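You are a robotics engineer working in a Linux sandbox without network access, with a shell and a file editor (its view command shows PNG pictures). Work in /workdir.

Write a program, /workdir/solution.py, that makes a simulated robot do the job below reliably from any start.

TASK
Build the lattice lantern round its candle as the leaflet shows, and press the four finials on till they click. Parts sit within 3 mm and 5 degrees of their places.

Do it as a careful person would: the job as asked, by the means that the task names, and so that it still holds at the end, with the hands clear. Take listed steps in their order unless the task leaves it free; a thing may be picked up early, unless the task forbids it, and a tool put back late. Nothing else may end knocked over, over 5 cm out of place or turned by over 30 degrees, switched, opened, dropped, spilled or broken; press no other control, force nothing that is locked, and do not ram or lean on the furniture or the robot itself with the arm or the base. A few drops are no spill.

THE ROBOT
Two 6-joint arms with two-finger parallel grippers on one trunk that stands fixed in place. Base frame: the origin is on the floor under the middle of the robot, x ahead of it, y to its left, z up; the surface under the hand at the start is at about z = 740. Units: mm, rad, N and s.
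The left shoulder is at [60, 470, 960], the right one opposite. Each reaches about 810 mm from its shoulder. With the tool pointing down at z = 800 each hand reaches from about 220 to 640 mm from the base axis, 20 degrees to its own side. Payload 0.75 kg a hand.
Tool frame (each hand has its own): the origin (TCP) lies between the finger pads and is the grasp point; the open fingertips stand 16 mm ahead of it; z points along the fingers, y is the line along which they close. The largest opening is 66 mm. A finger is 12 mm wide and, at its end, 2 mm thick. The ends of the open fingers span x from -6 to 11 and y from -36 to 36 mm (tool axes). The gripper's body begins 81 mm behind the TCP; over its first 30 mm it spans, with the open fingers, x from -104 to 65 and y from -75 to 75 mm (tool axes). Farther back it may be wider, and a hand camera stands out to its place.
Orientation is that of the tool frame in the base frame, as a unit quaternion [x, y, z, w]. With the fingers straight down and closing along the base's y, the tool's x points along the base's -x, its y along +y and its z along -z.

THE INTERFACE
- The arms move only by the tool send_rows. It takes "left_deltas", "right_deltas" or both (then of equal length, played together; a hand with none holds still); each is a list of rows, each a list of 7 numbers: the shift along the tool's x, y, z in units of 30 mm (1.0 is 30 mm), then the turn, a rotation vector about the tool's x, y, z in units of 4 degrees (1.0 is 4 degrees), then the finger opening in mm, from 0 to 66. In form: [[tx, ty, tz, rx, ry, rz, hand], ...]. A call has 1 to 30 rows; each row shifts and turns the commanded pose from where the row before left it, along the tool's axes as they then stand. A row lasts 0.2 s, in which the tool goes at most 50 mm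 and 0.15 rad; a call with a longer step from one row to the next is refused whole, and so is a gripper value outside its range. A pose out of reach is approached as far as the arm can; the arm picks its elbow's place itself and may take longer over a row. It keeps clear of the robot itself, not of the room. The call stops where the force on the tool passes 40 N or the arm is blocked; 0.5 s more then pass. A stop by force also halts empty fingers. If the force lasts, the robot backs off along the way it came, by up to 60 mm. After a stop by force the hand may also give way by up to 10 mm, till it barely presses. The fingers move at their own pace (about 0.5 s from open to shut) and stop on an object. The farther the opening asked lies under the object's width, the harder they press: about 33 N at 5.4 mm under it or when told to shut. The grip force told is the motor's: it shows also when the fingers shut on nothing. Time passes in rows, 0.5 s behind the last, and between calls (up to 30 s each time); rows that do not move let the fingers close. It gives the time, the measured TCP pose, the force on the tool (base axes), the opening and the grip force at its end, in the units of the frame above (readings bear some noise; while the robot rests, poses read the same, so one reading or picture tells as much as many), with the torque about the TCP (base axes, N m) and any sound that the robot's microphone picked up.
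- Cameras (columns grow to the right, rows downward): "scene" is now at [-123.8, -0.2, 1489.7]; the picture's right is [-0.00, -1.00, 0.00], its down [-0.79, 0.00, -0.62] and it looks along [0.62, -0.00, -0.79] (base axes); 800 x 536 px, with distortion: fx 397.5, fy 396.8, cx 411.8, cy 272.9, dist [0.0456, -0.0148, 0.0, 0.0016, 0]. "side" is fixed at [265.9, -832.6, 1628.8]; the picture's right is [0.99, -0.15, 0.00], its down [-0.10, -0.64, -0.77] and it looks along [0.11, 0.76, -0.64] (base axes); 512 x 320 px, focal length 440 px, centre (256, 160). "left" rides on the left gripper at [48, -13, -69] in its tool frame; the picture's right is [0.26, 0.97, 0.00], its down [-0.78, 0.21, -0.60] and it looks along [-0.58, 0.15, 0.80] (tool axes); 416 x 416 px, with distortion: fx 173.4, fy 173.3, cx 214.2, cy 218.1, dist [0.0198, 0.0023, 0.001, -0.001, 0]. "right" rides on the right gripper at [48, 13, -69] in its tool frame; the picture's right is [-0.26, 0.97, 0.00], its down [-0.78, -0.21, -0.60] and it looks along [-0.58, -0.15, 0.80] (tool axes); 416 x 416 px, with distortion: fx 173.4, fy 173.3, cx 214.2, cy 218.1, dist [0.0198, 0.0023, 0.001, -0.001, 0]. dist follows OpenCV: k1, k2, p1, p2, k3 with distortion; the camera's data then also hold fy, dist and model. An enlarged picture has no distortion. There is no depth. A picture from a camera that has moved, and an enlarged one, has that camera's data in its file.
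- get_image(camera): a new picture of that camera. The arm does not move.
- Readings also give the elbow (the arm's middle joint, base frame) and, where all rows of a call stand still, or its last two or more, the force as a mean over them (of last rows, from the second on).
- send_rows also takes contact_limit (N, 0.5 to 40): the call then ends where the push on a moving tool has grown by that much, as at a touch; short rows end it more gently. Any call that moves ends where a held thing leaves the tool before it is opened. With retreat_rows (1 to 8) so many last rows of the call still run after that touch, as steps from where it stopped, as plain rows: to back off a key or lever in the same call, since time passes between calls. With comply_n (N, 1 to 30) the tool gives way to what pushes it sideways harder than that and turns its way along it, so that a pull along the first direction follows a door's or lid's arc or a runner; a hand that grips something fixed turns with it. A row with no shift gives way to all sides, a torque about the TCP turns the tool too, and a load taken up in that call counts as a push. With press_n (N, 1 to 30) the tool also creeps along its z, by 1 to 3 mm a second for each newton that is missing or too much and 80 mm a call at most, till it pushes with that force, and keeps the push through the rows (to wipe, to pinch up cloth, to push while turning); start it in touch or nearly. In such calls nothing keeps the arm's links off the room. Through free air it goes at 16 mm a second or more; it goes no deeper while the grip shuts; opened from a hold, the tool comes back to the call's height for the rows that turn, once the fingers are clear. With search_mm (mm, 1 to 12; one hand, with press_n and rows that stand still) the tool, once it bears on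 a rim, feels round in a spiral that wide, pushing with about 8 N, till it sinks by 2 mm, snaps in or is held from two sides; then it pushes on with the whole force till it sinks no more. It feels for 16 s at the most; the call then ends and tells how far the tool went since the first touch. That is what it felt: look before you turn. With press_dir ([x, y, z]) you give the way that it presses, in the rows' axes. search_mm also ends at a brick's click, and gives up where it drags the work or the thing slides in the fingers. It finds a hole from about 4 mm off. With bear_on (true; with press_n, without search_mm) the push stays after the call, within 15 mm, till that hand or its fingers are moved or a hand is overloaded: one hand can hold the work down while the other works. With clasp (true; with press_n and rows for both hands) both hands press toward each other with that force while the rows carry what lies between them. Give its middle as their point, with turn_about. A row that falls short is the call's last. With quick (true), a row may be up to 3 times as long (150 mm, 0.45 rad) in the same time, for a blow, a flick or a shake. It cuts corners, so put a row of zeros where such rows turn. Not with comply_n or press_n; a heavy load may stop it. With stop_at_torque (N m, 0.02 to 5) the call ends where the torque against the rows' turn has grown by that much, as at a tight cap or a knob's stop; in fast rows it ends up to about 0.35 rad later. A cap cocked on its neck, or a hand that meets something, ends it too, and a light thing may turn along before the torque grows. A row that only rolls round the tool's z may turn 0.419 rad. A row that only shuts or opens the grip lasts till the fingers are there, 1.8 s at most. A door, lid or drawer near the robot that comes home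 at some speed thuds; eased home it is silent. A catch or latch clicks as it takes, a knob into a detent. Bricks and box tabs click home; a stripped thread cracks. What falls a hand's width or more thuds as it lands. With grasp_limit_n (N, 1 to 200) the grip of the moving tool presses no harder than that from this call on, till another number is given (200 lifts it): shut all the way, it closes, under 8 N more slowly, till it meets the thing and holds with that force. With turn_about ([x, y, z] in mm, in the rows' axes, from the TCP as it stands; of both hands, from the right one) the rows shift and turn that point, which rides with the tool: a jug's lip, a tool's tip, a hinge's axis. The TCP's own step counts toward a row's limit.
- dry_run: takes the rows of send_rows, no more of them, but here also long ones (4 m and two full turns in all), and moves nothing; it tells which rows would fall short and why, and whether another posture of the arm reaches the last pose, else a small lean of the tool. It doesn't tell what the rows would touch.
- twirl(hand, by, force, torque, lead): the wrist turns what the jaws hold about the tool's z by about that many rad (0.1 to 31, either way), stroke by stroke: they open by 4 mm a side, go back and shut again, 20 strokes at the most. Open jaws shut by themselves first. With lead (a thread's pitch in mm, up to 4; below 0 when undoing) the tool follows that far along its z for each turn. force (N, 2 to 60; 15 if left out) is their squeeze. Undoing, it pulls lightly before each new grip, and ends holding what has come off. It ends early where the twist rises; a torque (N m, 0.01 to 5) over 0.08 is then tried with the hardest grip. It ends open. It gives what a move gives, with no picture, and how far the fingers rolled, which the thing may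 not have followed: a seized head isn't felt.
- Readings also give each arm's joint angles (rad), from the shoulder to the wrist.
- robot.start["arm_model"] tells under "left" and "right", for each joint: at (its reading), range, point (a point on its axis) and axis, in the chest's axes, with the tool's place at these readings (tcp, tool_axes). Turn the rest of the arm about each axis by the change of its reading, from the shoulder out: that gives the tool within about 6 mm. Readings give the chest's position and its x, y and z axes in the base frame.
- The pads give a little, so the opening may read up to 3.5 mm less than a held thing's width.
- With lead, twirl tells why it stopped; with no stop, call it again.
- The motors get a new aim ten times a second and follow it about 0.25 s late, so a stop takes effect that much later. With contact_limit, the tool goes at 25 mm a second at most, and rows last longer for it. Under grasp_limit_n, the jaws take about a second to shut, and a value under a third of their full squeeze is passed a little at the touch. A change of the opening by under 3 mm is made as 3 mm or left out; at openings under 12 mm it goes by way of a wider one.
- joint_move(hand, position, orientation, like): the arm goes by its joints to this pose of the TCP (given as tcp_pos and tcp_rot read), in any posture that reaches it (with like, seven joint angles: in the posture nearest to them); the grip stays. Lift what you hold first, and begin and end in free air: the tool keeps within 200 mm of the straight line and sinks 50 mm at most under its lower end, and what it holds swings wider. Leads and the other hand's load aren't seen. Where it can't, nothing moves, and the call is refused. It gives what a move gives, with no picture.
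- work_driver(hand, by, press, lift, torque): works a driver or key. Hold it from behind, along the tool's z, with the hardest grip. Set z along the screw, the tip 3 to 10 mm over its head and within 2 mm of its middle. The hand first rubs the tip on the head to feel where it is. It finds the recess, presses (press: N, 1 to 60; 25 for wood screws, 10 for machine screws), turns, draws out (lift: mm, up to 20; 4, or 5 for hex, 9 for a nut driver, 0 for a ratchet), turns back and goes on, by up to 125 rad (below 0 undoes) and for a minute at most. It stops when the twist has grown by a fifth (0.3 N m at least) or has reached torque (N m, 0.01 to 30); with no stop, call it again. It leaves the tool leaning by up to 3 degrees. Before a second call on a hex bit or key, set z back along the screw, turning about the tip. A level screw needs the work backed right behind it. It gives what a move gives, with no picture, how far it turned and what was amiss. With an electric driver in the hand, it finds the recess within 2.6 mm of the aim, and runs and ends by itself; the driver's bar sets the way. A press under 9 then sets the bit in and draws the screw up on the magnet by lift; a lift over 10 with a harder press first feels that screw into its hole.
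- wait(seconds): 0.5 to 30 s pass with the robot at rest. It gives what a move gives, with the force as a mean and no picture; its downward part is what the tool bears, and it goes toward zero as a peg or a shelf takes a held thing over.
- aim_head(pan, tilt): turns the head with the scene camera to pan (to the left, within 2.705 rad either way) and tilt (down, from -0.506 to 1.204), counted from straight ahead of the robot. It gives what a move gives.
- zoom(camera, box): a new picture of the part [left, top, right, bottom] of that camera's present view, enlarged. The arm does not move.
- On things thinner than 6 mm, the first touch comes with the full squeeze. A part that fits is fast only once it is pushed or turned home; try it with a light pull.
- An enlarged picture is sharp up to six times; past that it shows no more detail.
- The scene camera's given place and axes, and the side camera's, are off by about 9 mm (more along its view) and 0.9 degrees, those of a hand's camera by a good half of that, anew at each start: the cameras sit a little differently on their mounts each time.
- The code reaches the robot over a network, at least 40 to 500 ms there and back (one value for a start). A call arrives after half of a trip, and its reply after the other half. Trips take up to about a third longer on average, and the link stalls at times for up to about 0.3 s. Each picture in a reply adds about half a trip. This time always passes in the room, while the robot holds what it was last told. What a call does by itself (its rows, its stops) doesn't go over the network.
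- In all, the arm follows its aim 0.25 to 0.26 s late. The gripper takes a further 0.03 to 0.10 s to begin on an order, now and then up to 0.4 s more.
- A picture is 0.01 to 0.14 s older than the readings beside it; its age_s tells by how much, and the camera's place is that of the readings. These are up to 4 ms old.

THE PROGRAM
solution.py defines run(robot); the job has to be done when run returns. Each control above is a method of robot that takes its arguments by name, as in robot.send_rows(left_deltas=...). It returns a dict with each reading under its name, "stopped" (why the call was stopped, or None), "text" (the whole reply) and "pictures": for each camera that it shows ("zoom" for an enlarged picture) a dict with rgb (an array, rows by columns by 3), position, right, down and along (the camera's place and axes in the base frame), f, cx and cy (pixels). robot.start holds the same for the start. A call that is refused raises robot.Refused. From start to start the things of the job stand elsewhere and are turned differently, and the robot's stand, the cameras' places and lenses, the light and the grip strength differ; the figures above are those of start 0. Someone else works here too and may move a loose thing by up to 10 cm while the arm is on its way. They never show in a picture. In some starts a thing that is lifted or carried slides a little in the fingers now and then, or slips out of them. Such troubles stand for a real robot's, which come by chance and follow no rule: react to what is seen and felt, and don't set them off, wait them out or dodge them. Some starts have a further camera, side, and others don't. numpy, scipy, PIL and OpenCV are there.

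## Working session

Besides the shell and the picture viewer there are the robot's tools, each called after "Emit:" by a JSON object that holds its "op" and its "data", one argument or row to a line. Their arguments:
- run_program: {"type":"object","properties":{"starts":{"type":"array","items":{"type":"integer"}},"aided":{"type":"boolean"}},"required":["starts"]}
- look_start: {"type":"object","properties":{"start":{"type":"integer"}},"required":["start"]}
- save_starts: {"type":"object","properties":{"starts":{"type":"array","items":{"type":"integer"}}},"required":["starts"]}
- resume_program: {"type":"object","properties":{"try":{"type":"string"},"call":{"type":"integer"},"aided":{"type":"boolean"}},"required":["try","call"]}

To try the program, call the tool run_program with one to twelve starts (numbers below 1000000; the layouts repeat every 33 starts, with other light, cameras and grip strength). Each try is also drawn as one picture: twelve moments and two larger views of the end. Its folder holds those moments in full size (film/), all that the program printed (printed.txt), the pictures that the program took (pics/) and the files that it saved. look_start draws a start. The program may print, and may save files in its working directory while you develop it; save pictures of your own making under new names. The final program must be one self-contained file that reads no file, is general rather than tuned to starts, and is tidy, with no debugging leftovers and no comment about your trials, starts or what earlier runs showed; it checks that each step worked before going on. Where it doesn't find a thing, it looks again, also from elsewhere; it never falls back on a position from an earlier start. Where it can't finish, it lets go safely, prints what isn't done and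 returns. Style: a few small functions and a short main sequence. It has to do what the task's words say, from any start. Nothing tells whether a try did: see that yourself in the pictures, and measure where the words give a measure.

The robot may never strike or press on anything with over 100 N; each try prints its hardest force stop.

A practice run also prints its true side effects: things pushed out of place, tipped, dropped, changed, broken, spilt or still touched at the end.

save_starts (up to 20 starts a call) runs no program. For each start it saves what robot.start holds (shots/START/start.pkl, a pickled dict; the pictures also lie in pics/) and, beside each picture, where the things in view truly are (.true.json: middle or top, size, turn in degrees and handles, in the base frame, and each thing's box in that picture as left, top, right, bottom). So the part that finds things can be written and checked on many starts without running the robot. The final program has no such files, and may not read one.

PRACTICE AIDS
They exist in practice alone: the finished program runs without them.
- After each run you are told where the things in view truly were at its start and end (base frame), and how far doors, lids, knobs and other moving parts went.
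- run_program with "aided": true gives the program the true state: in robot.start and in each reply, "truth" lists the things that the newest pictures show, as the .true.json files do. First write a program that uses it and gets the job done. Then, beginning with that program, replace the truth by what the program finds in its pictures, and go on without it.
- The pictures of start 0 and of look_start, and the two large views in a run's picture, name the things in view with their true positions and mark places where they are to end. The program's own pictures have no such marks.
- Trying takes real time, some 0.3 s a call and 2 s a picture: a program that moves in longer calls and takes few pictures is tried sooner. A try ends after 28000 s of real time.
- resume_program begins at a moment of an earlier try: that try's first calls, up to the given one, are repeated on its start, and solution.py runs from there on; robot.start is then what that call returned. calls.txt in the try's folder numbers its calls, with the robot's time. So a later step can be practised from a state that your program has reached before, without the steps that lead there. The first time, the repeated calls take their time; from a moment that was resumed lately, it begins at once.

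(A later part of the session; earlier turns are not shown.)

Emit:
{"op": "run_program", "data": {
  "starts": [133,136,139,142,145,148,151,154,157,159,162,163]
}}

```text
start 133: the program ran to its end; ended at 2658 s after 914 calls; force stops 0; side effects: none; picture: runs/028_start133/film.png
truly, at the start (base frame, mm): lantern base middle [519.0, 15.0, 754.0], turned 96.0 degrees; brass candle socket middle [375.0, 61.0, 751.0], turned 75.0 degrees; battery candle middle [309.0, -65.0, 774.0], turned 107.0 degrees; grooved post middle [391.0, 145.0, 830.0], turned -90.0 degrees; grooved post middle [447.0, 145.0, 830.0], turned -90.0 degrees; grooved post middle [503.0, 145.0, 830.0], turned -90.0 degrees; grooved post middle [559.0, 145.0, 830.0], turned -90.0 degrees; lattice pane middle [394.0, -180.0, 810.0], turned -90.0 degrees; lattice pane middle [448.0, -180.0, 810.0], turned -90.0 degrees; lattice pane middle [502.0, -180.0, 810.0], turned -90.0 degrees; lattice pane middle [556.0, -180.0, 810.0], turned -90.0 degrees; crown frame middle [527.0, 335.0, 753.0], turned -179.0 degrees; lattice grille middle [342.0, 255.0, 757.0], turned -37.0 degrees; finial middle [570.0, -286.0, 749.0], turned -154.0 degrees; finial middle [328.0, -179.0, 749.0], turned 16.0 degrees; finial middle [421.0, -340.0, 749.0], turned 66.0 degrees
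truly, at the end (base frame, mm): lantern base middle [337.0, -16.0, 754.0], turned 105.0 degrees; brass candle socket middle [337.0, -17.0, 773.0], turned -44.0 degrees; battery candle middle [336.0, -17.0, 800.0], turned 153.0 degrees; grooved post middle [403.0, -54.0, 832.0], turned 105.0 degrees; grooved post middle [299.0, -82.0, 832.0], turned 15.0 degrees; grooved post middle [270.0, 22.0, 832.0], turned -75.0 degrees; grooved post middle [375.0, 51.0, 832.0], turned -165.0 degrees; lattice pane middle [351.0, -68.0, 826.0], turned 15.0 degrees; lattice pane middle [285.0, -30.0, 826.0], turned 105.0 degrees; lattice pane middle [389.0, -1.0, 826.0], turned -75.0 degrees; lattice pane middle [323.0, 37.0, 826.0], turned -164.0 degrees; crown frame middle [337.0, -16.0, 899.0], turned 15.0 degrees; lattice grille middle [337.0, -16.0, 916.0], turned -165.0 degrees; finial middle [375.0, 51.0, 919.0], turned -162.0 degrees; finial middle [270.0, 22.0, 919.0], turned -132.0 degrees; finial middle [403.0, -54.0, 919.0], turned -76.0 degrees
Handling the socket: stopped in row 6 (left hand): the held thing left the tool; the commanded pose is now the measured one.
The lantern is built.

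start 136: the program ran to its end; ended at 2698 s after 1027 calls; force stops 0; side effects: none; picture: runs/028_start136/film.png
truly, at the start (base frame, mm): lantern base middle [558.0, -60.0, 754.0], turned 0.0 degrees; brass candle socket middle [444.0, 174.0, 751.0], turned -108.0 degrees; battery candle middle [356.0, -364.0, 774.0], turned -53.0 degrees; grooved post middle [441.0, 95.0, 830.0], turned -90.0 degrees; grooved post middle [497.0, 95.0, 830.0], turned -90.0 degrees; grooved post middle [553.0, 95.0, 830.0], turned -90.0 degrees; grooved post middle [609.0, 95.0, 830.0], turned -90.0 degrees; lattice pane middle [444.0, -230.0, 810.0], turned -90.0 degrees; lattice pane middle [498.0, -230.0, 810.0], turned -90.0 degrees; lattice pane middle [552.0, -230.0, 810.0], turned -90.0 degrees; lattice pane middle [606.0, -230.0, 810.0], turned -90.0 degrees; crown frame middle [615.0, 245.0, 754.0], turned -3.0 degrees; lattice grille middle [359.0, 270.0, 757.0], turned 89.0 degrees; finial middle [379.0, -236.0, 749.0], turned -12.0 degrees; finial middle [323.0, -104.0, 749.0], turned 108.0 degrees; finial middle [405.0, -84.0, 749.0], turned -55.0 degrees
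truly, at the end (base frame, mm): lantern base middle [384.0, -93.0, 754.0], turned -2.0 degrees; brass candle socket middle [384.0, -94.0, 773.0], turned 145.0 degrees; battery candle middle [384.0, -94.0, 800.0], turned -40.0 degrees; grooved post middle [328.0, -145.0, 832.0], turned -2.0 degrees; grooved post middle [436.0, -149.0, 832.0], turned 88.0 degrees; grooved post middle [333.0, -37.0, 832.0], turned -92.0 degrees; grooved post middle [441.0, -41.0, 832.0], turned 178.0 degrees; lattice pane middle [383.0, -147.0, 826.0], turned -2.0 degrees; lattice pane middle [438.0, -96.0, 826.0], turned 88.0 degrees; lattice pane middle [331.0, -91.0, 826.0], turned -92.0 degrees; lattice pane middle [387.0, -39.0, 826.0], turned 178.0 degrees; crown frame middle [385.0, -93.0, 899.0], turned -92.0 degrees; lattice grille middle [384.0, -93.0, 916.0], turned -3.0 degrees; finial middle [441.0, -41.0, 919.0], turned 167.0 degrees; finial middle [333.0, -37.0, 919.0], turned -133.0 degrees; finial middle [328.0, -145.0, 919.0], turned 177.0 degrees
Handling the socket: the socket is not where it was.
Handling the finial: the finial is not where it was.
Handling the finial: the finial is not where it was.
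Handling the finial: the finial is not where it was.
The lantern is built.

start 139: the program ran to its end; ended at 2642 s after 1005 calls; force stops 2, the hardest at 41 N; side effects: none; picture: runs/028_start139/film.png
truly, at the start (base frame, mm): lantern base middle [464.0, 102.0, 754.0], turned 96.0 degrees; brass candle socket middle [298.0, 25.0, 751.0], turned 45.0 degrees; battery candle middle [425.0, 334.0, 774.0], turned 117.0 degrees; grooved post middle [391.0, 245.0, 830.0], turned -90.0 degrees; grooved post middle [447.0, 245.0, 830.0], turned -90.0 degrees; grooved post middle [503.0, 245.0, 830.0], turned -90.0 degrees; grooved post middle [559.0, 245.0, 830.0], turned -90.0 degrees; lattice pane middle [394.0, -80.0, 810.0], turned -90.0 degrees; lattice pane middle [448.0, -80.0, 810.0], turned -90.0 degrees; lattice pane middle [502.0, -80.0, 810.0], turned -90.0 degrees; lattice pane middle [556.0, -80.0, 810.0], turned -90.0 degrees; crown frame middle [550.0, 424.0, 754.0], turned 91.0 degrees; lattice grille middle [355.0, 470.0, 758.0], turned -101.0 degrees; finial middle [617.0, -79.0, 749.0], turned -142.0 degrees; finial middle [311.0, -59.0, 749.0], turned -99.0 degrees; finial middle [512.0, -174.0, 749.0], turned 52.0 degrees
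truly, at the end (base frame, mm): lantern base middle [337.0, 67.0, 754.0], turned 135.0 degrees; brass candle socket middle [338.0, 67.0, 773.0], turned 29.0 degrees; battery candle middle [339.0, 68.0, 800.0], turned -34.0 degrees; grooved post middle [337.0, -10.0, 832.0], turned 45.0 degrees; grooved post middle [414.0, 67.0, 832.0], turned 135.0 degrees; grooved post middle [338.0, 143.0, 832.0], turned -135.0 degrees; grooved post middle [261.0, 67.0, 832.0], turned -46.0 degrees; lattice pane middle [375.0, 105.0, 826.0], turned -45.0 degrees; lattice pane middle [376.0, 29.0, 826.0], turned -134.0 degrees; lattice pane middle [299.0, 29.0, 826.0], turned -45.0 degrees; lattice pane middle [299.0, 105.0, 826.0], turned -135.0 degrees; crown frame middle [337.0, 67.0, 899.0], turned 45.0 degrees; lattice grille middle [338.0, 67.0, 916.0], turned -135.0 degrees; finial middle [338.0, 143.0, 919.0], turned -77.0 degrees; finial middle [414.0, 67.0, 919.0], turned -133.0 degrees; finial middle [337.0, -10.0, 919.0], turned -92.0 degrees
Handling the candle: stopped in row 12 (left hand): the force on the tool passed its limit at 41 N (the readings are from after the stop); the commanded pose is now the measured one.
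Handling the pane: stopped in row 11 (left hand): the force on the tool passed its limit at 40 N (the readings are from after the stop); the commanded pose is now the measured one.
The lantern is built.

start 142: the program ran to its end; ended at 2669 s after 1100 calls; force stops 0; side effects: none; picture: runs/028_start142/film.png
truly, at the start (base frame, mm): lantern base middle [596.0, -31.0, 754.0], turned 90.0 degrees; brass candle socket middle [416.0, -333.0, 751.0], turned 43.0 degrees; battery candle middle [353.0, 133.0, 774.0], turned -61.0 degrees; grooved post middle [441.0, 95.0, 830.0], turned -90.0 degrees; grooved post middle [497.0, 95.0, 830.0], turned -90.0 degrees; grooved post middle [553.0, 95.0, 830.0], turned -90.0 degrees; grooved post middle [609.0, 95.0, 830.0], turned -90.0 degrees; lattice pane middle [444.0, -230.0, 810.0], turned -90.0 degrees; lattice pane middle [498.0, -230.0, 810.0], turned -90.0 degrees; lattice pane middle [552.0, -230.0, 810.0], turned -90.0 degrees; lattice pane middle [606.0, -230.0, 810.0], turned -90.0 degrees; crown frame middle [582.0, 206.0, 755.0], turned -15.0 degrees; lattice grille middle [356.0, 222.0, 757.0], turned 81.0 degrees; finial middle [409.0, -13.0, 749.0], turned -98.0 degrees; finial middle [368.0, -220.0, 749.0], turned 105.0 degrees; finial middle [461.0, -69.0, 749.0], turned 45.0 degrees
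truly, at the end (base frame, mm): lantern base middle [385.0, -93.0, 754.0], turned 88.0 degrees; brass candle socket middle [384.0, -92.0, 773.0], turned 11.0 degrees; battery candle middle [383.0, -92.0, 800.0], turned 11.0 degrees; grooved post middle [329.0, -145.0, 832.0], turned -2.0 degrees; grooved post middle [437.0, -149.0, 832.0], turned 87.0 degrees; grooved post middle [332.0, -37.0, 832.0], turned -92.0 degrees; grooved post middle [440.0, -41.0, 832.0], turned 178.0 degrees; lattice pane middle [382.0, -147.0, 826.0], turned 178.0 degrees; lattice pane middle [439.0, -95.0, 826.0], turned -92.0 degrees; lattice pane middle [330.0, -90.0, 826.0], turned -92.0 degrees; lattice pane middle [386.0, -39.0, 826.0], turned 178.0 degrees; crown frame middle [385.0, -93.0, 899.0], turned -92.0 degrees; lattice grille middle [356.0, 222.0, 757.0], turned 81.0 degrees; finial middle [329.0, -144.0, 919.0], turned -38.0 degrees; finial middle [440.0, -41.0, 919.0], turned 172.0 degrees; finial middle [437.0, -149.0, 919.0], turned -76.0 degrees
Handling the finial: stopped in row 4 (right hand): the held thing left the tool; the commanded pose is now the measured one.
Handling the candle: the candle is not where it was.
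Handling the finial: the finial is not where it was.
Stopped: no hand can move the finial. Not done: finial, grille.

start 145: the program ran to its end; ended at 2855 s after 1128 calls; force stops 0; side effects: none; picture: runs/028_start145/film.png
truly, at the start (base frame, mm): lantern base middle [557.0, -69.0, 754.0], turned -173.0 degrees; brass candle socket middle [414.0, -120.0, 751.0], turned 85.0 degrees; battery candle middle [282.0, -308.0, 774.0], turned 107.0 degrees; grooved post middle [391.0, 45.0, 830.0], turned -90.0 degrees; grooved post middle [447.0, 45.0, 830.0], turned -90.0 degrees; grooved post middle [503.0, 45.0, 830.0], turned -90.0 degrees; grooved post middle [559.0, 45.0, 830.0], turned -90.0 degrees; lattice pane middle [394.0, -280.0, 810.0], turned -90.0 degrees; lattice pane middle [448.0, -280.0, 810.0], turned -90.0 degrees; lattice pane middle [502.0, -280.0, 810.0], turned -90.0 degrees; lattice pane middle [556.0, -280.0, 810.0], turned -90.0 degrees; crown frame middle [555.0, 160.0, 755.0], turned -7.0 degrees; lattice grille middle [324.0, 160.0, 757.0], turned -126.0 degrees; finial middle [330.0, -156.0, 749.0], turned 151.0 degrees; finial middle [617.0, -276.0, 749.0], turned 35.0 degrees; finial middle [336.0, -196.0, 749.0], turned -63.0 degrees
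truly, at the end (base frame, mm): lantern base middle [336.0, -79.0, 754.0], turned 179.0 degrees; brass candle socket middle [336.0, -79.0, 773.0], turned 85.0 degrees; battery candle middle [337.0, -80.0, 800.0], turned 166.0 degrees; grooved post middle [389.0, -134.0, 832.0], turned 89.0 degrees; grooved post middle [281.0, -132.0, 832.0], turned -1.0 degrees; grooved post middle [391.0, -26.0, 832.0], turned 180.0 degrees; grooved post middle [283.0, -24.0, 832.0], turned -91.0 degrees; lattice pane middle [335.0, -134.0, 826.0], turned -1.0 degrees; lattice pane middle [390.0, -80.0, 826.0], turned 89.0 degrees; lattice pane middle [337.0, -26.0, 826.0], turned -1.0 degrees; lattice pane middle [282.0, -79.0, 826.0], turned -91.0 degrees; crown frame middle [336.0, -79.0, 899.0], turned -1.0 degrees; lattice grille middle [335.0, -78.0, 916.0], turned 89.0 degrees; finial middle [389.0, -134.0, 919.0], turned 141.0 degrees; finial middle [283.0, -24.0, 919.0], turned -57.0 degrees; finial middle [281.0, -132.0, 919.0], turned 160.0 degrees
Handling the finial: the finial is not where it was.
Handling the finial: the finial is not where it was.
The lantern is built.

start 148: the program ran to its end; ended at 2573 s after 968 calls; force stops 0; side effects: none; picture: runs/028_start148/film.png
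truly, at the start (base frame, mm): lantern base middle [538.0, -85.0, 754.0], turned -76.0 degrees; brass candle socket middle [293.0, -125.0, 751.0], turned -83.0 degrees; battery candle middle [290.0, -265.0, 774.0], turned 143.0 degrees; grooved post middle [391.0, 45.0, 830.0], turned -90.0 degrees; grooved post middle [447.0, 45.0, 830.0], turned -90.0 degrees; grooved post middle [503.0, 45.0, 830.0], turned -90.0 degrees; grooved post middle [559.0, 45.0, 830.0], turned -90.0 degrees; lattice pane middle [394.0, -280.0, 810.0], turned -90.0 degrees; lattice pane middle [448.0, -280.0, 810.0], turned -90.0 degrees; lattice pane middle [502.0, -280.0, 810.0], turned -90.0 degrees; lattice pane middle [556.0, -280.0, 810.0], turned -90.0 degrees; crown frame middle [560.0, 225.0, 754.0], turned -128.0 degrees; lattice grille middle [316.0, 53.0, 757.0], turned -165.0 degrees; finial middle [467.0, -440.0, 749.0], turned 109.0 degrees; finial middle [354.0, -378.0, 749.0], turned -39.0 degrees; finial middle [404.0, -113.0, 749.0], turned -24.0 degrees
truly, at the end (base frame, mm): lantern base middle [331.0, -123.0, 754.0], turned -89.0 degrees; brass candle socket middle [332.0, -123.0, 773.0], turned -157.0 degrees; battery candle middle [333.0, -123.0, 800.0], turned 159.0 degrees; grooved post middle [386.0, -176.0, 832.0], turned 91.0 degrees; grooved post middle [278.0, -178.0, 832.0], turned 1.0 degrees; grooved post middle [277.0, -70.0, 832.0], turned -89.0 degrees; grooved post middle [385.0, -68.0, 832.0], turned -179.0 degrees; lattice pane middle [333.0, -177.0, 826.0], turned 1.0 degrees; lattice pane middle [331.0, -69.0, 826.0], turned 1.0 degrees; lattice pane middle [385.0, -122.0, 826.0], turned 91.0 degrees; lattice pane middle [277.0, -123.0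, 826.0], turned -89.0 degrees; crown frame middle [332.0, -123.0, 899.0], turned -179.0 degrees; lattice grille middle [331.0, -123.0, 916.0], turned -179.0 degrees; finial middle [278.0, -178.0, 919.0], turned -163.0 degrees; finial middle [386.0, -176.0, 919.0], turned -89.0 degrees; finial middle [277.0, -70.0, 919.0], turned -169.0 degrees
Handling the base: stopped in row 9 (right hand): the held thing left the tool; the commanded pose is now the measured one.
The lantern is built.

start 151: the program ran to its end; ended at 2782 s after 1046 calls; force stops 0; side effects: none; picture: runs/028_start151/film.png
truly, at the start (base frame, mm): lantern base middle [577.0, -49.0, 754.0], turned -108.0 degrees; brass candle socket middle [355.0, -134.0, 751.0], turned 110.0 degrees; battery candle middle [374.0, 67.0, 774.0], turned 111.0 degrees; grooved post middle [441.0, 95.0, 830.0], turned -90.0 degrees; grooved post middle [497.0, 95.0, 830.0], turned -90.0 degrees; grooved post middle [553.0, 95.0, 830.0], turned -90.0 degrees; grooved post middle [609.0, 95.0, 830.0], turned -90.0 degrees; lattice pane middle [444.0, -230.0, 810.0], turned -90.0 degrees; lattice pane middle [498.0, -230.0, 810.0], turned -90.0 degrees; lattice pane middle [552.0, -230.0, 810.0], turned -90.0 degrees; lattice pane middle [606.0, -230.0, 810.0], turned -90.0 degrees; crown frame middle [571.0, 273.0, 755.0], turned -103.0 degrees; lattice grille middle [394.0, 215.0, 757.0], turned -165.0 degrees; finial middle [708.0, -337.0, 749.0], turned -2.0 degrees; finial middle [419.0, 6.0, 749.0], turned 3.0 degrees
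truly, at the end (base frame, mm): lantern base middle [379.0, -88.0, 754.0], turned -92.0 degrees; brass candle socket middle [380.0, -88.0, 773.0], turned -159.0 degrees; battery candle middle [380.0, -89.0, 800.0], turned 140.0 degrees; grooved post middle [432.0, -144.0, 832.0], turned 88.0 degrees; grooved post middle [323.0, -140.0, 832.0], turned -2.0 degrees; grooved post middle [327.0, -32.0, 832.0], turned -92.0 degrees; grooved post middle [435.0, -36.0, 832.0], turned 178.0 degrees; lattice pane middle [325.0, -86.0, 826.0], turned 88.0 degrees; lattice pane middle [377.0, -142.0, 826.0], turned -2.0 degrees; lattice pane middle [434.0, -90.0, 826.0], turned -92.0 degrees; lattice pane middle [382.0, -34.0, 826.0], turned 178.0 degrees; crown frame middle [379.0, -88.0, 899.0], turned 178.0 degrees; lattice grille middle [394.0, 215.0, 757.0], turned -165.0 degrees; finial middle [432.0, -144.0, 919.0], turned -43.0 degrees; finial middle [323.0, -140.0, 919.0], turned -115.0 degrees; finial middle [327.0, -32.0, 919.0], turned 157.0 degrees
Handling the base: the fingers did not close on the base.
Handling the base: stopped in row 13 (right hand): the arm was blocked (hand on something outside); the commanded pose is now the measured one.
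Stopped: no hand can move the finial. Not done: finial, grille.

start 154: the program ran to its end; ended at 3006 s after 1058 calls; force stops 0; side effects: none; picture: runs/028_start154/film.png
truly, at the start (base frame, mm): lantern base middle [533.0, -15.0, 754.0], turned -33.0 degrees; brass candle socket middle [282.0, -141.0, 751.0], turned -168.0 degrees; battery candle middle [331.0, -38.0, 774.0], turned 49.0 degrees; grooved post middle [391.0, 145.0, 830.0], turned -90.0 degrees; grooved post middle [447.0, 145.0, 830.0], turned -90.0 degrees; grooved post middle [503.0, 145.0, 830.0], turned -90.0 degrees; grooved post middle [559.0, 145.0, 830.0], turned -90.0 degrees; lattice pane middle [394.0, -180.0, 810.0], turned -90.0 degrees; lattice pane middle [448.0, -180.0, 810.0], turned -90.0 degrees; lattice pane middle [502.0, -180.0, 810.0], turned -90.0 degrees; lattice pane middle [556.0, -180.0, 810.0], turned -90.0 degrees; crown frame middle [557.0, 300.0, 755.0], turned -71.0 degrees; lattice grille middle [299.0, 348.0, 758.0], turned -171.0 degrees; finial middle [328.0, -272.0, 749.0], turned 38.0 degrees; finial middle [627.0, -161.0, 749.0], turned 141.0 degrees; finial middle [455.0, -326.0, 749.0], turned 12.0 degrees
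truly, at the end (base frame, mm): lantern base middle [333.0, -17.0, 754.0], turned -72.0 degrees; brass candle socket middle [333.0, -17.0, 773.0], turned 121.0 degrees; battery candle middle [333.0, -16.0, 800.0], turned 172.0 degrees; grooved post middle [401.0, -52.0, 832.0], turned 108.0 degrees; grooved post middle [298.0, -85.0, 832.0], turned 17.0 degrees; grooved post middle [368.0, 51.0, 832.0], turned -163.0 degrees; grooved post middle [265.0, 18.0, 832.0], turned -72.0 degrees; lattice pane middle [317.0, 35.0, 826.0], turned -162.0 degrees; lattice pane middle [349.0, -68.0, 826.0], turned 18.0 degrees; lattice pane middle [282.0, -34.0, 826.0], turned -72.0 degrees; lattice pane middle [384.0, -1.0, 826.0], turned -73.0 degrees; crown frame middle [333.0, -17.0, 899.0], turned -162.0 degrees; lattice grille middle [334.0, -17.0, 916.0], turned -72.0 degrees; finial middle [401.0, -52.0, 919.0], turned -70.0 degrees; finial middle [265.0, 18.0, 919.0], turned -150.0 degrees; finial middle [298.0, -85.0, 919.0], turned -72.0 degrees
Handling the base: the base is not where it was.
Handling the post: the left hand is held back.
The lantern is built.

start 157: the program ran to its end; ended at 3369 s after 1105 calls; force stops 0; side effects: none; picture: runs/028_start157/film.png
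truly, at the start (base frame, mm): lantern base middle [522.0, -5.0, 754.0], turned -99.0 degrees; brass candle socket middle [386.0, 4.0, 751.0], turned 6.0 degrees; battery candle middle [291.0, -170.0, 774.0], turned -109.0 degrees; grooved post middle [391.0, 145.0, 830.0], turned -90.0 degrees; grooved post middle [447.0, 145.0, 830.0], turned -90.0 degrees; grooved post middle [503.0, 145.0, 830.0], turned -90.0 degrees; grooved post middle [559.0, 145.0, 830.0], turned -90.0 degrees; lattice pane middle [394.0, -180.0, 810.0], turned -90.0 degrees; lattice pane middle [448.0, -180.0, 810.0], turned -90.0 degrees; lattice pane middle [502.0, -180.0, 810.0], turned -90.0 degrees; lattice pane middle [556.0, -180.0, 810.0], turned -90.0 degrees; crown frame middle [478.0, 267.0, 755.0], turned -13.0 degrees; lattice grille middle [321.0, 280.0, 757.0], turned 89.0 degrees; finial middle [320.0, -14.0, 749.0], turned -31.0 degrees; finial middle [506.0, -314.0, 749.0], turned -145.0 degrees; finial middle [621.0, -338.0, 749.0], turned 160.0 degrees
truly, at the end (base frame, mm): lantern base middle [338.0, -15.0, 754.0], turned -73.0 degrees; brass candle socket middle [338.0, -16.0, 773.0], turned -130.0 degrees; battery candle middle [337.0, -16.0, 800.0], turned -78.0 degrees; grooved post middle [406.0, -51.0, 832.0], turned 107.0 degrees; grooved post middle [303.0, -83.0, 832.0], turned 17.0 degrees; grooved post middle [374.0, 52.0, 832.0], turned -163.0 degrees; grooved post middle [271.0, 21.0, 832.0], turned -73.0 degrees; lattice pane middle [390.0, 0.0, 826.0], turned 107.0 degrees; lattice pane middle [287.0, -31.0, 826.0], turned 107.0 degrees; lattice pane middle [354.0, -66.0, 826.0], turned -163.0 degrees; lattice pane middle [323.0, 36.0, 826.0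], turned -163.0 degrees; crown frame middle [339.0, -15.0, 899.0], turned -73.0 degrees; lattice grille middle [321.0, 280.0, 757.0], turned 89.0 degrees; finial middle [431.0, -311.0, 749.0], turned 48.0 degrees; finial middle [374.0, 52.0, 919.0], turned -72.0 degrees; finial middle [303.0, -83.0, 919.0], turned -90.0 degrees
Handling the socket: the socket is not where it was.
Handling the post: the left hand is held back.
Handling the post: the post is not where it was.
Handling the post: the post is not where it was.
Handling the post: the left hand is held back.
Handling the finial: the finial is not where it was.
Handling the finial: the finial is not where it was.
Handling the finial: the finial is not where it was.
Handling the finial: the finial is not where it was.
Handling the finial: the finial is not where it was.
Handling the finial: the finial is not where it was.
Handling the finial: the finial is not where it was.
Handling the finial: the finial is not where it was.
Handling the finial: the finial is not where it was.
Handling the finial: the finial is not where it was.
Handling the finial: the finial is not where it was.
Handling the finial: the finial is not where it was.
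Handling the finial: the finial is not where it was.
Handling the finial: the finial is not where it was.
Handling the finial: the finial is not where it was.
Handling the finial: the finial is not where it was.
Handling the finial: the finial is not where it was.
Handling the finial: the finial is not where it was.
Handling the finial: the finial is not where it was.
Handling the finial: the finial is not where it was.
Stopped: a finial could not be put in its place. Not done: finial, grille.

start 159: the program ran to its end; ended at 2428 s after 943 calls; force stops 0; side effects: none; picture: runs/028_start159/film.png
truly, at the start (base frame, mm): lantern base middle [481.0, -7.0, 754.0], turned 102.0 degrees; brass candle socket middle [317.0, 210.0, 751.0], turned -113.0 degrees; battery candle middle [288.0, 107.0, 774.0], turned 49.0 degrees; grooved post middle [391.0, 145.0, 830.0], turned -90.0 degrees; grooved post middle [447.0, 145.0, 830.0], turned -90.0 degrees; grooved post middle [503.0, 145.0, 830.0], turned -90.0 degrees; grooved post middle [559.0, 145.0, 830.0], turned -90.0 degrees; lattice pane middle [394.0, -180.0, 810.0], turned -90.0 degrees; lattice pane middle [448.0, -180.0, 810.0], turned -90.0 degrees; lattice pane middle [502.0, -180.0, 810.0], turned -90.0 degrees; lattice pane middle [556.0, -180.0, 810.0], turned -90.0 degrees; crown frame middle [574.0, 253.0, 754.0], turned 172.0 degrees; lattice grille middle [420.0, 274.0, 758.0], turned -113.0 degrees; finial middle [475.0, -312.0, 749.0], turned -118.0 degrees; finial middle [644.0, -216.0, 749.0], turned -25.0 degrees; finial middle [298.0, -203.0, 749.0], turned 46.0 degrees
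truly, at the end (base frame, mm): lantern base middle [331.0, -19.0, 754.0], turned 104.0 degrees; brass candle socket middle [332.0, -20.0, 773.0], turned -53.0 degrees; battery candle middle [331.0, -19.0, 800.0], turned -12.0 degrees; grooved post middle [397.0, -58.0, 832.0], turned 104.0 degrees; grooved post middle [292.0, -85.0, 832.0], turned 14.0 degrees; grooved post middle [266.0, 20.0, 832.0], turned -76.0 degrees; grooved post middle [371.0, 46.0, 832.0], turned -166.0 degrees; lattice pane middle [344.0, -72.0, 826.0], turned 14.0 degrees; lattice pane middle [384.0, -6.0, 826.0], turned -76.0 degrees; lattice pane middle [278.0, -32.0, 826.0], turned -76.0 degrees; lattice pane middle [318.0, 34.0, 826.0], turned -166.0 degrees; crown frame middle [331.0, -19.0, 899.0], turned 104.0 degrees; lattice grille middle [332.0, -18.0, 916.0], turned 104.0 degrees; finial middle [371.0, 46.0, 919.0], turned -92.0 degrees; finial middle [266.0, 20.0, 919.0], turned 155.0 degrees; finial middle [292.0, -85.0, 919.0], turned -89.0 degrees
Handling the finial: the finial is not where it was.
The lantern is built.

start 162: the program ran to its end; ended at 1257 s after 471 calls; force stops 1, the hardest at 40 N; side effects: none; picture: runs/028_start162/film.png
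truly, at the start (base frame, mm): lantern base middle [527.0, 16.0, 754.0], turned -180.0 degrees; brass candle socket middle [393.0, -14.0, 751.0], turned -125.0 degrees; battery candle middle [304.0, -311.0, 774.0], turned 177.0 degrees; grooved post middle [391.0, 145.0, 830.0], turned -90.0 degrees; grooved post middle [447.0, 145.0, 830.0], turned -90.0 degrees; grooved post middle [503.0, 145.0, 830.0], turned -90.0 degrees; grooved post middle [559.0, 145.0, 830.0], turned -90.0 degrees; lattice pane middle [394.0, -180.0, 810.0], turned -90.0 degrees; lattice pane middle [448.0, -180.0, 810.0], turned -90.0 degrees; lattice pane middle [502.0, -180.0, 810.0], turned -90.0 degrees; lattice pane middle [556.0, -180.0, 810.0], turned -90.0 degrees; crown frame middle [501.0, 251.0, 755.0], turned 88.0 degrees; lattice grille middle [295.0, 64.0, 757.0], turned 11.0 degrees; finial middle [630.0, -85.0, 749.0], turned 150.0 degrees; finial middle [326.0, -52.0, 749.0], turned 167.0 degrees; finial middle [618.0, -182.0, 749.0], turned -134.0 degrees
truly, at the end (base frame, mm): lantern base middle [338.0, -22.0, 754.0], turned -167.0 degrees; brass candle socket middle [338.0, -21.0, 773.0], turned -111.0 degrees; battery candle middle [339.0, -21.0, 800.0], turned 116.0 degrees; grooved post middle [403.0, -62.0, 832.0], turned 103.0 degrees; grooved post middle [273.0, 19.0, 832.0], turned -76.0 degrees; grooved post middle [378.0, 43.0, 832.0], turned -167.0 degrees; grooved post middle [559.0, 145.0, 830.0], turned -90.0 degrees; lattice pane middle [394.0, -180.0, 810.0], turned -90.0 degrees; lattice pane middle [448.0, -180.0, 810.0], turned -90.0 degrees; lattice pane middle [502.0, -180.0, 810.0], turned -90.0 degrees; lattice pane middle [556.0,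 -180.0, 810.0], turned -90.0 degrees; crown frame middle [501.0, 251.0, 755.0], turned 88.0 degrees; lattice grille middle [334.0, 258.0, 758.0], turned 90.0 degrees; finial middle [630.0, -85.0, 749.0], turned 150.0 degrees; finial middle [442.0, -309.0, 749.0], turned -2.0 degrees; finial middle [618.0, -182.0, 749.0], turned -134.0 degrees
Handling the base: stopped in row 16 (left hand): the held thing left the tool; the commanded pose is now the measured one.
Handling the post: the left hand is held back.
Handling the post: stopped in row 12 (left hand): the force on the tool passed its limit at 40 N (the readings are from after the stop); the commanded pose is now the measured one.
Handling the post: a pose is out of reach.
Stopped: the left arm cannot get clear. Not done: post, pane, crown, finial, grille.

start 163: the program ran to its end; ended at 2714 s after 1018 calls; force stops 0; side effects: none; picture: runs/028_start163/film.png
truly, at the start (base frame, mm): lantern base middle [520.0, -65.0, 754.0], turned 88.0 degrees; brass candle socket middle [306.0, -228.0, 751.0], turned -6.0 degrees; battery candle middle [372.0, -140.0, 774.0], turned -105.0 degrees; grooved post middle [391.0, 45.0, 830.0], turned -90.0 degrees; grooved post middle [447.0, 45.0, 830.0], turned -90.0 degrees; grooved post middle [503.0, 45.0, 830.0], turned -90.0 degrees; grooved post middle [559.0, 45.0, 830.0], turned -90.0 degrees; lattice pane middle [394.0, -280.0, 810.0], turned -90.0 degrees; lattice pane middle [448.0, -280.0, 810.0], turned -90.0 degrees; lattice pane middle [502.0, -280.0, 810.0], turned -90.0 degrees; lattice pane middle [556.0, -280.0, 810.0], turned -90.0 degrees; crown frame middle [499.0, 212.0, 755.0], turned 174.0 degrees; lattice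 grille middle [339.0, 190.0, 757.0], turned -97.0 degrees; finial middle [511.0, -424.0, 749.0], turned 103.0 degrees; finial middle [309.0, -365.0, 749.0], turned -140.0 degrees; finial middle [383.0, -414.0, 749.0], turned 166.0 degrees
truly, at the end (base frame, mm): lantern base middle [353.0, -100.0, 754.0], turned 89.0 degrees; brass candle socket middle [353.0, -100.0, 773.0], turned 39.0 degrees; battery candle middle [354.0, -101.0, 800.0], turned -139.0 degrees; grooved post middle [407.0, -154.0, 832.0], turned 89.0 degrees; grooved post middle [299.0, -153.0, 832.0], turned 1.0 degrees; grooved post middle [300.0, -45.0, 832.0], turned -91.0 degrees; grooved post middle [408.0, -46.0, 832.0], turned 179.0 degrees; lattice pane middle [407.0, -100.0, 826.0], turned 89.0 degrees; lattice pane middle [354.0, -46.0, 826.0], turned -1.0 degrees; lattice pane middle [299.0, -99.0, 826.0], turned 90.0 degrees; lattice pane middle [353.0, -154.0, 826.0], turned -1.0 degrees; crown frame middle [354.0, -99.0, 899.0], turned 89.0 degrees; lattice grille middle [354.0, -99.0, 916.0], turned -1.0 degrees; finial middle [408.0, -46.0, 919.0], turned -58.0 degrees; finial middle [299.0, -153.0, 919.0], turned -62.0 degrees; finial middle [407.0, -154.0, 919.0], turned -61.0 degrees
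Handling the candle: the candle is not where it was.
Handling the crown: stopped in row 15 (left hand): the held thing left the tool; the commanded pose is now the measured one.
Handling the finial: the finial is not where it was.
Handling the finial: the finial is not where it was.
The lantern is built.
```

```bash
cd /workdir; for s in 142 151 157; do echo == $s; grep -n -e "^plan fin" -e ^awkward -e PRINT -e "^sight fin" -e "^search fin" -e "^leaflet" runs/028_start$s/trace.txt | sed -E 's/ +/ /g' | cut -c1-110 | tail -$([ $s = 157 ] && echo 12 || echo 14); grep CHECKP runs/028_start$s/trace.txt | tail -1 | cut -c1-20; done; grep -h ^leaflet runs/028*/trace.txt | sed -E 's/ +/ /g' | cut -c1-120
```

```text
== 142
1456:sight finial 0.55 [ 1.57 -0.44 2.73 0. 0.09 0.07]
1472:plan finial 58.27 0 16 1.75 right 95.0
1475:sight finial 0.51 [ 2.54 -0.27 -0.72 -0.01 -0. -1.55]
1498:plan finial 54.6 2 0 1.88 right 70.0
1500:sight finial 0.46 [ 1.98 -0.5 -0.6 0.07 0.07 -0.16]
1546:sight finial 0.67 [ 1. -1.29 1.19 -0.18 -0.11 0.15]
1552:sight finial 0.63 [ 0.8 -1.19 1.67 -0.05 -0.11 0.04]
1564:plan finial 52.73 0 0 1.73 right 50.0
1566:sight finial 0.56 [ 1.23 1.68 -0.57 0.02 0.02 -0.01]
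1613:sight finial 0.65 [ 0.41 -2.11 0.29 0.03 0.03 0.06]
1619:sight finial 0.55 [ 0.32 -1.72 1.14 0.01 0.08 0.01]
1631:plan finial 51 0 0 inf left 20.0
1632:awkward inf
1633:PRINT Stopped: no hand can move the finial. Not done: finial, grille.
CHECKPOINT 1100 ['po
== 151
1155:plan finial 7.29 0 2 1.74 right 60.0
1157:sight finial 0.54 [0.53 0.59 0.09 0.05 0.05 0.2 ]
1206:sight finial 0.56 [ 1.94 -0.07 0.02 -0.07 0.07 0.11]
1211:sight finial 0.54 [ 1.81 0.27 0.4 -0.07 0.05 0. ]
1224:search finial [600.21 265.73 749.07] 0.18 0.06
1227:plan finial 5.55 0 0 5.55 right 80.0
1229:sight finial 0.61 [ 0.91 -0.89 -0.34 -0. 0.01 0.36]
1274:sight finial 0.6 [ 0.34 -0.54 -1.03 0.08 0.25 0.13]
1281:sight finial 0.64 [ 0.27 -0.38 -0.81 0.13 0. -0.07]
1295:search finial [596.95 266.1 749.08] 0.17 0.09
1300:search finial [ 639.55 -214.12 748.61] 0.47 0.62
1302:plan finial 51 0 0 inf left 20.0
1303:awkward inf
1304:PRINT Stopped: no hand can move the finial. Not done: finial, grille.
CHECKPOINT 1046 ['po
== 157
1419:awkward 2.44
1421:sight finial 0.13 [ 3.08 -0.45 0.17 0. 0.01 2.35]
1423:PRINT Handling the finial: the finial is not where it was.
1432:plan finial 10.63 0 0 9.0 right 80.0
1433:awkward 2.53
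1435:sight finial 0.17 [ 4.19 -1.93 -0. 0. 0. 6.19]
1437:PRINT Handling the finial: the finial is not where it was.
1446:plan finial 10.63 0 0 9.0 right 80.0
1447:awkward 2.98
1449:sight finial 0.25 [ 0.14 -0.17 -0.46 0.01 0.04 -0.2 ]
1451:PRINT Handling the finial: the finial is not where it was.
1459:PRINT Stopped: a finial could not be put in its place. Not done: finial, grille.
CHECKPOINT 1094 ['po
leaflet [ 254.35 -225.54] 4.96 [3.32 3.18 7.77] [ 1.65 -0.58 -0.11]
leaflet [ 254.99 -173.59] -6.18 [1.66 1.52 6.13] [ 1.01 -1. -0.46]
leaflet [ 261.74 -107.49] -1.61 [2.97 3.55 7.38] [ 1.36 -0.41 -0.64]
leaflet [ 268.27 -145.59] 3.38 [1.95 2.3 7.13] [-1.01 2.69 -0.34]
leaflet [ 278.34 -147.41] -1.0 [2.82 2.01 7.18] [ 3.47 1.89 -0.46]
leaflet [288.42 -77.78] -0.27 [3.12 1.94 7.58] [ 2.57 -0.03 -0.67]
leaflet [ 256.04 -140.47] 2.9 [1.97 1.84 6.96] [ 0.09 1.12 -0.36]
leaflet [ 274. -196.18] 1.68 [3.11 2.14 7.74] [ 1.37 3.43 -0.47]
leaflet [ 253.57 -153.11] 3.11 [3.42 1.93 8.07] [-0.01 -0.17 -0.48]
leaflet [ 279.79 -116.47] -0.17 [3.22 2. 7.57] [ 2.75 -0.84 -0.49]
leaflet [ 281.78 -159.03] -1.2 [2.84 2.1 7.15] [ 3. -1.86 -0.55]
leaflet [ 247.34 -172.39] -6.6 [3.28 1.8 8.14] [ 2.02 -0.34 -0.36]
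```

```bash
cd /workdir; n=$(grep -n "the left hand is held back" runs/028_start162/trace.txt | head -1 | cut -d: -f1); sed -n "$((n-14)),\$p" runs/028_start162/trace.txt | grep -v -e creep -e ^built -e "\[s[0-9]" | sed -E 's/ +/ /g' | cut -c1-130 | head -60; for s in 154 157; do grep -B9 "hand is held back" runs/028_start$s/trace.txt | grep -v -e creep -e ^built | sed -E 's/ +/ /g' | cut -c1-100; done
```

```text
refit True post 0.84 [ 0.05 -0.19 -0.01 0.01 -0.1 -0.03]
CHECKPOINT 329 ['pos', 'bas', 'soc', 'can']
plan post 0.21 1 2 0.0 left 10.0
 FORCE [-4.4, 3.6, 2.4]
sight post 0.4 [-0.18 0.76 -0.37 0.17 -0.02 0.48]
 FORCE [3.6, -1.0, 14.2]
 FORCE [2.1, 3.6, 25.0]
 settle [13.71 1.76 30.46]
 FORCE [2.3, 4.6, 32.1]
 settle [13.99 1.25 29.99]
PRINT Handling the post: the left hand is held back.
refit True post 0.76 [ 0.01 -0.01 -0. 0.01 0.01 -0. ]
refit True post 0.85 [ 0.07 -0.19 0. -0. -0.12 -0.03]
CHECKPOINT 342 ['pos', 'bas', 'soc', 'can']
plan post 0.22 1 1 0.01 left 5.0
sight post 0.59 [-0.18 0.48 -0.83 0.1 -0.05 0.37]
 settle [ 1.17 2.35 -5.28]
 settle [-0.33 1.21 0.43]
 settle [-0.65 0.14 2.1 ]
 settle [ 0.65 -0.7 0.69]
grasp 18.9 [ 0.7 0.71 0.62 -0.17 0.24 0.08] [ -0. -0.96 112.96]
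watch 80 [ -60.96 -105.48 195.93] [ 1.15 0.35 1.86 -0.55 0.46 -1.89]
 refine watcher seat 0.61 [ 0.37 -1.21 1.15 -0.23 -0.46 0.34]
 refine watcher part 0.8 [ 2.04 0.96 0.01 -0.6 -0.05 0.22]
 refine holder seat 0.63 [ 0.37 0.76 0.23 0.06 -0.12 0.17]
 refine holder part 0.68 [-0.43 -0.23 0.12 -0.03 0.2 0.28]
 slips [ 1.7 0.6 0.3 -0.1 -0.2 0.5] [ 0.2 -0.1 -0.4 -0.3 -0.1 0.1] [ 1.3 1.8 -0.8 0. 0.1 0.1]
 slide -0.0 [0.87 0.65] [-0. 0.2 -0.3] [-0. -0.3 0.2]
 slide 5.0 [0.84 0.5 ] [ 0.1 0.3 -2.9] [ 0.1 -0.2 -5. ]
 slide 10.0 [0.74 0.43] [ 0.2 0.2 -8.5] [ 0.2 -0.4 -7.3]
 slide 15.0 [0.68 0.37] [ 0.3 0.4 -11.6] [ 0.3 -0.1 -14.4]
 slide 20.0 [0.65 0.33] [ 0.3 0.2 -19.4] [ 0.3 -0.1 -19.9]
 slide 25.0 [0.65 0.25] [ 0.3 0.1 -25.5] [ 0.4 -0.1 -25. ]
 settle [ 2.01 4.72 -1.31]
 settle [ 0.02 -0.68 0.29]
 settle [ 1.35 -0.5 -0.01]
 settle [0.38 0.55 0.03]
over [ 0.38 0.55 18.03 0.14 -0.12 -0.08]
down 8 [ 0.53 -0.84 8.6 -0.08 -0.07 -0.14] [-0.5, -1.0, 1.4]
down 0 [ 0.63 -0.53 1.44 0.01 -0. 0.13] [-0.1, 0.2, 6.4]
pressed 4 [ 0.96 -0.95 1.35 -0.08 -0.18 0.06] [0.4, -2.5, 9.9]
 refine watcher seat 0.6 [ 0.12 0.04 0.18 -0.03 -0.15 -0.01]
 refine watcher part 0.85 [ 0.35 0.03 -0.11 0.06 0.74 0.02]
 refine holder seat 0.72 [-0.24 -0.31 0.43 0.05 -0.03 -0.1 ]
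 refine holder part 0.59 [-0.48 -0.07 0.15 0.27 -0.11 0.06]
 slips [ 1.6 0.5 0.5 -0.2 -0.2 0.5] [ 0.1 -0.1 -1.1 -0.1 0.7 0.1] [ 1.1 1.8 -0.6 -0. 0.2 0. ]
seen [0.28 0.45 2.58 0.67 0.25 0.09]
 route -0.92 13.02 [12.05 19. ]
refit True post 0.77 [ 0.1 -0.07 -0.03 0.01 -0.01 -0.03]
refit True post 0.83 [ 0.06 -0.06 -0.01 0.01 -0.14 0.01]
search finial [595.75 217.83 748.91] 0.32 0.1
CHECKPOINT 383 ['pos', 'pos', 'bas', 'soc', 'can']
plan post 0.21 0 0 0.16 left 15.0
sight post 0.6 [ 0.12 -1.58 0.15 1.02 -0.04 0.21]
 FORCE [2.8, -2.9, 17.0]
 FORCE [7.0, -2.8, 37.1]
 settle [10.32 -3.82 33.83]
PRINT Handling the post: stopped in row 12 (left hand): the force on the tool passed its limit at 40 N (the readings are from afte
refit True post 0.77 [ 0.02 -0. -0.03 0. -0. 0. ]
refit True post 0.83 [ 0.03 -0.06 -0.04 -0.01 -0.09 -0.04]
CHECKPOINT 378 ['pos', 'pos', 'pos', 'bas', 'soc', 'can']
plan post 0.05 0 0 0.05 left 20.0
sight post 0.51 [ 0.78 0.99 0.43 0.15 -0.02 -0.03]
 [s052]
 FORCE [-1.0, 0.5, 10.6]
 FORCE [-2.4, 1.5, 20.6]
 settle [ 8.63 -7.06 34.48]
 settle [ -7.89 3.07 -23.92]
PRINT Handling the post: the left hand is held back.
 FORCE [-4.4, 4.1, 4.4]
sight post 0.46 [-0.07 -0.18 0.09 0.11 -0.05 0.04]
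 [s045]
 FORCE [-3.1, 2.8, 12.2]
 FORCE [2.1, -0.8, 29.1]
 settle [10.7 -7.73 33.2 ]
 FORCE [0.6, 0.6, 37.8]
 settle [11.18 -6.72 33.1 ]
PRINT Handling the post: the left hand is held back.
--
plan post 0.15 0 0 0.15 left 20.0
sight post 0.62 [ 0.62 1.01 0.1 0.03 0.05 -0. ]
 [s072]
 FORCE [0.2, -1.2, 7.4]
 FORCE [-4.7, 3.2, 22.9]
 settle [ 9.18 -2.94 34.73]
 FORCE [-2.3, 2.2, 32.0]
 settle [11.55 -2.16 34.41]
PRINT Handling the post: the left hand is held back.
```

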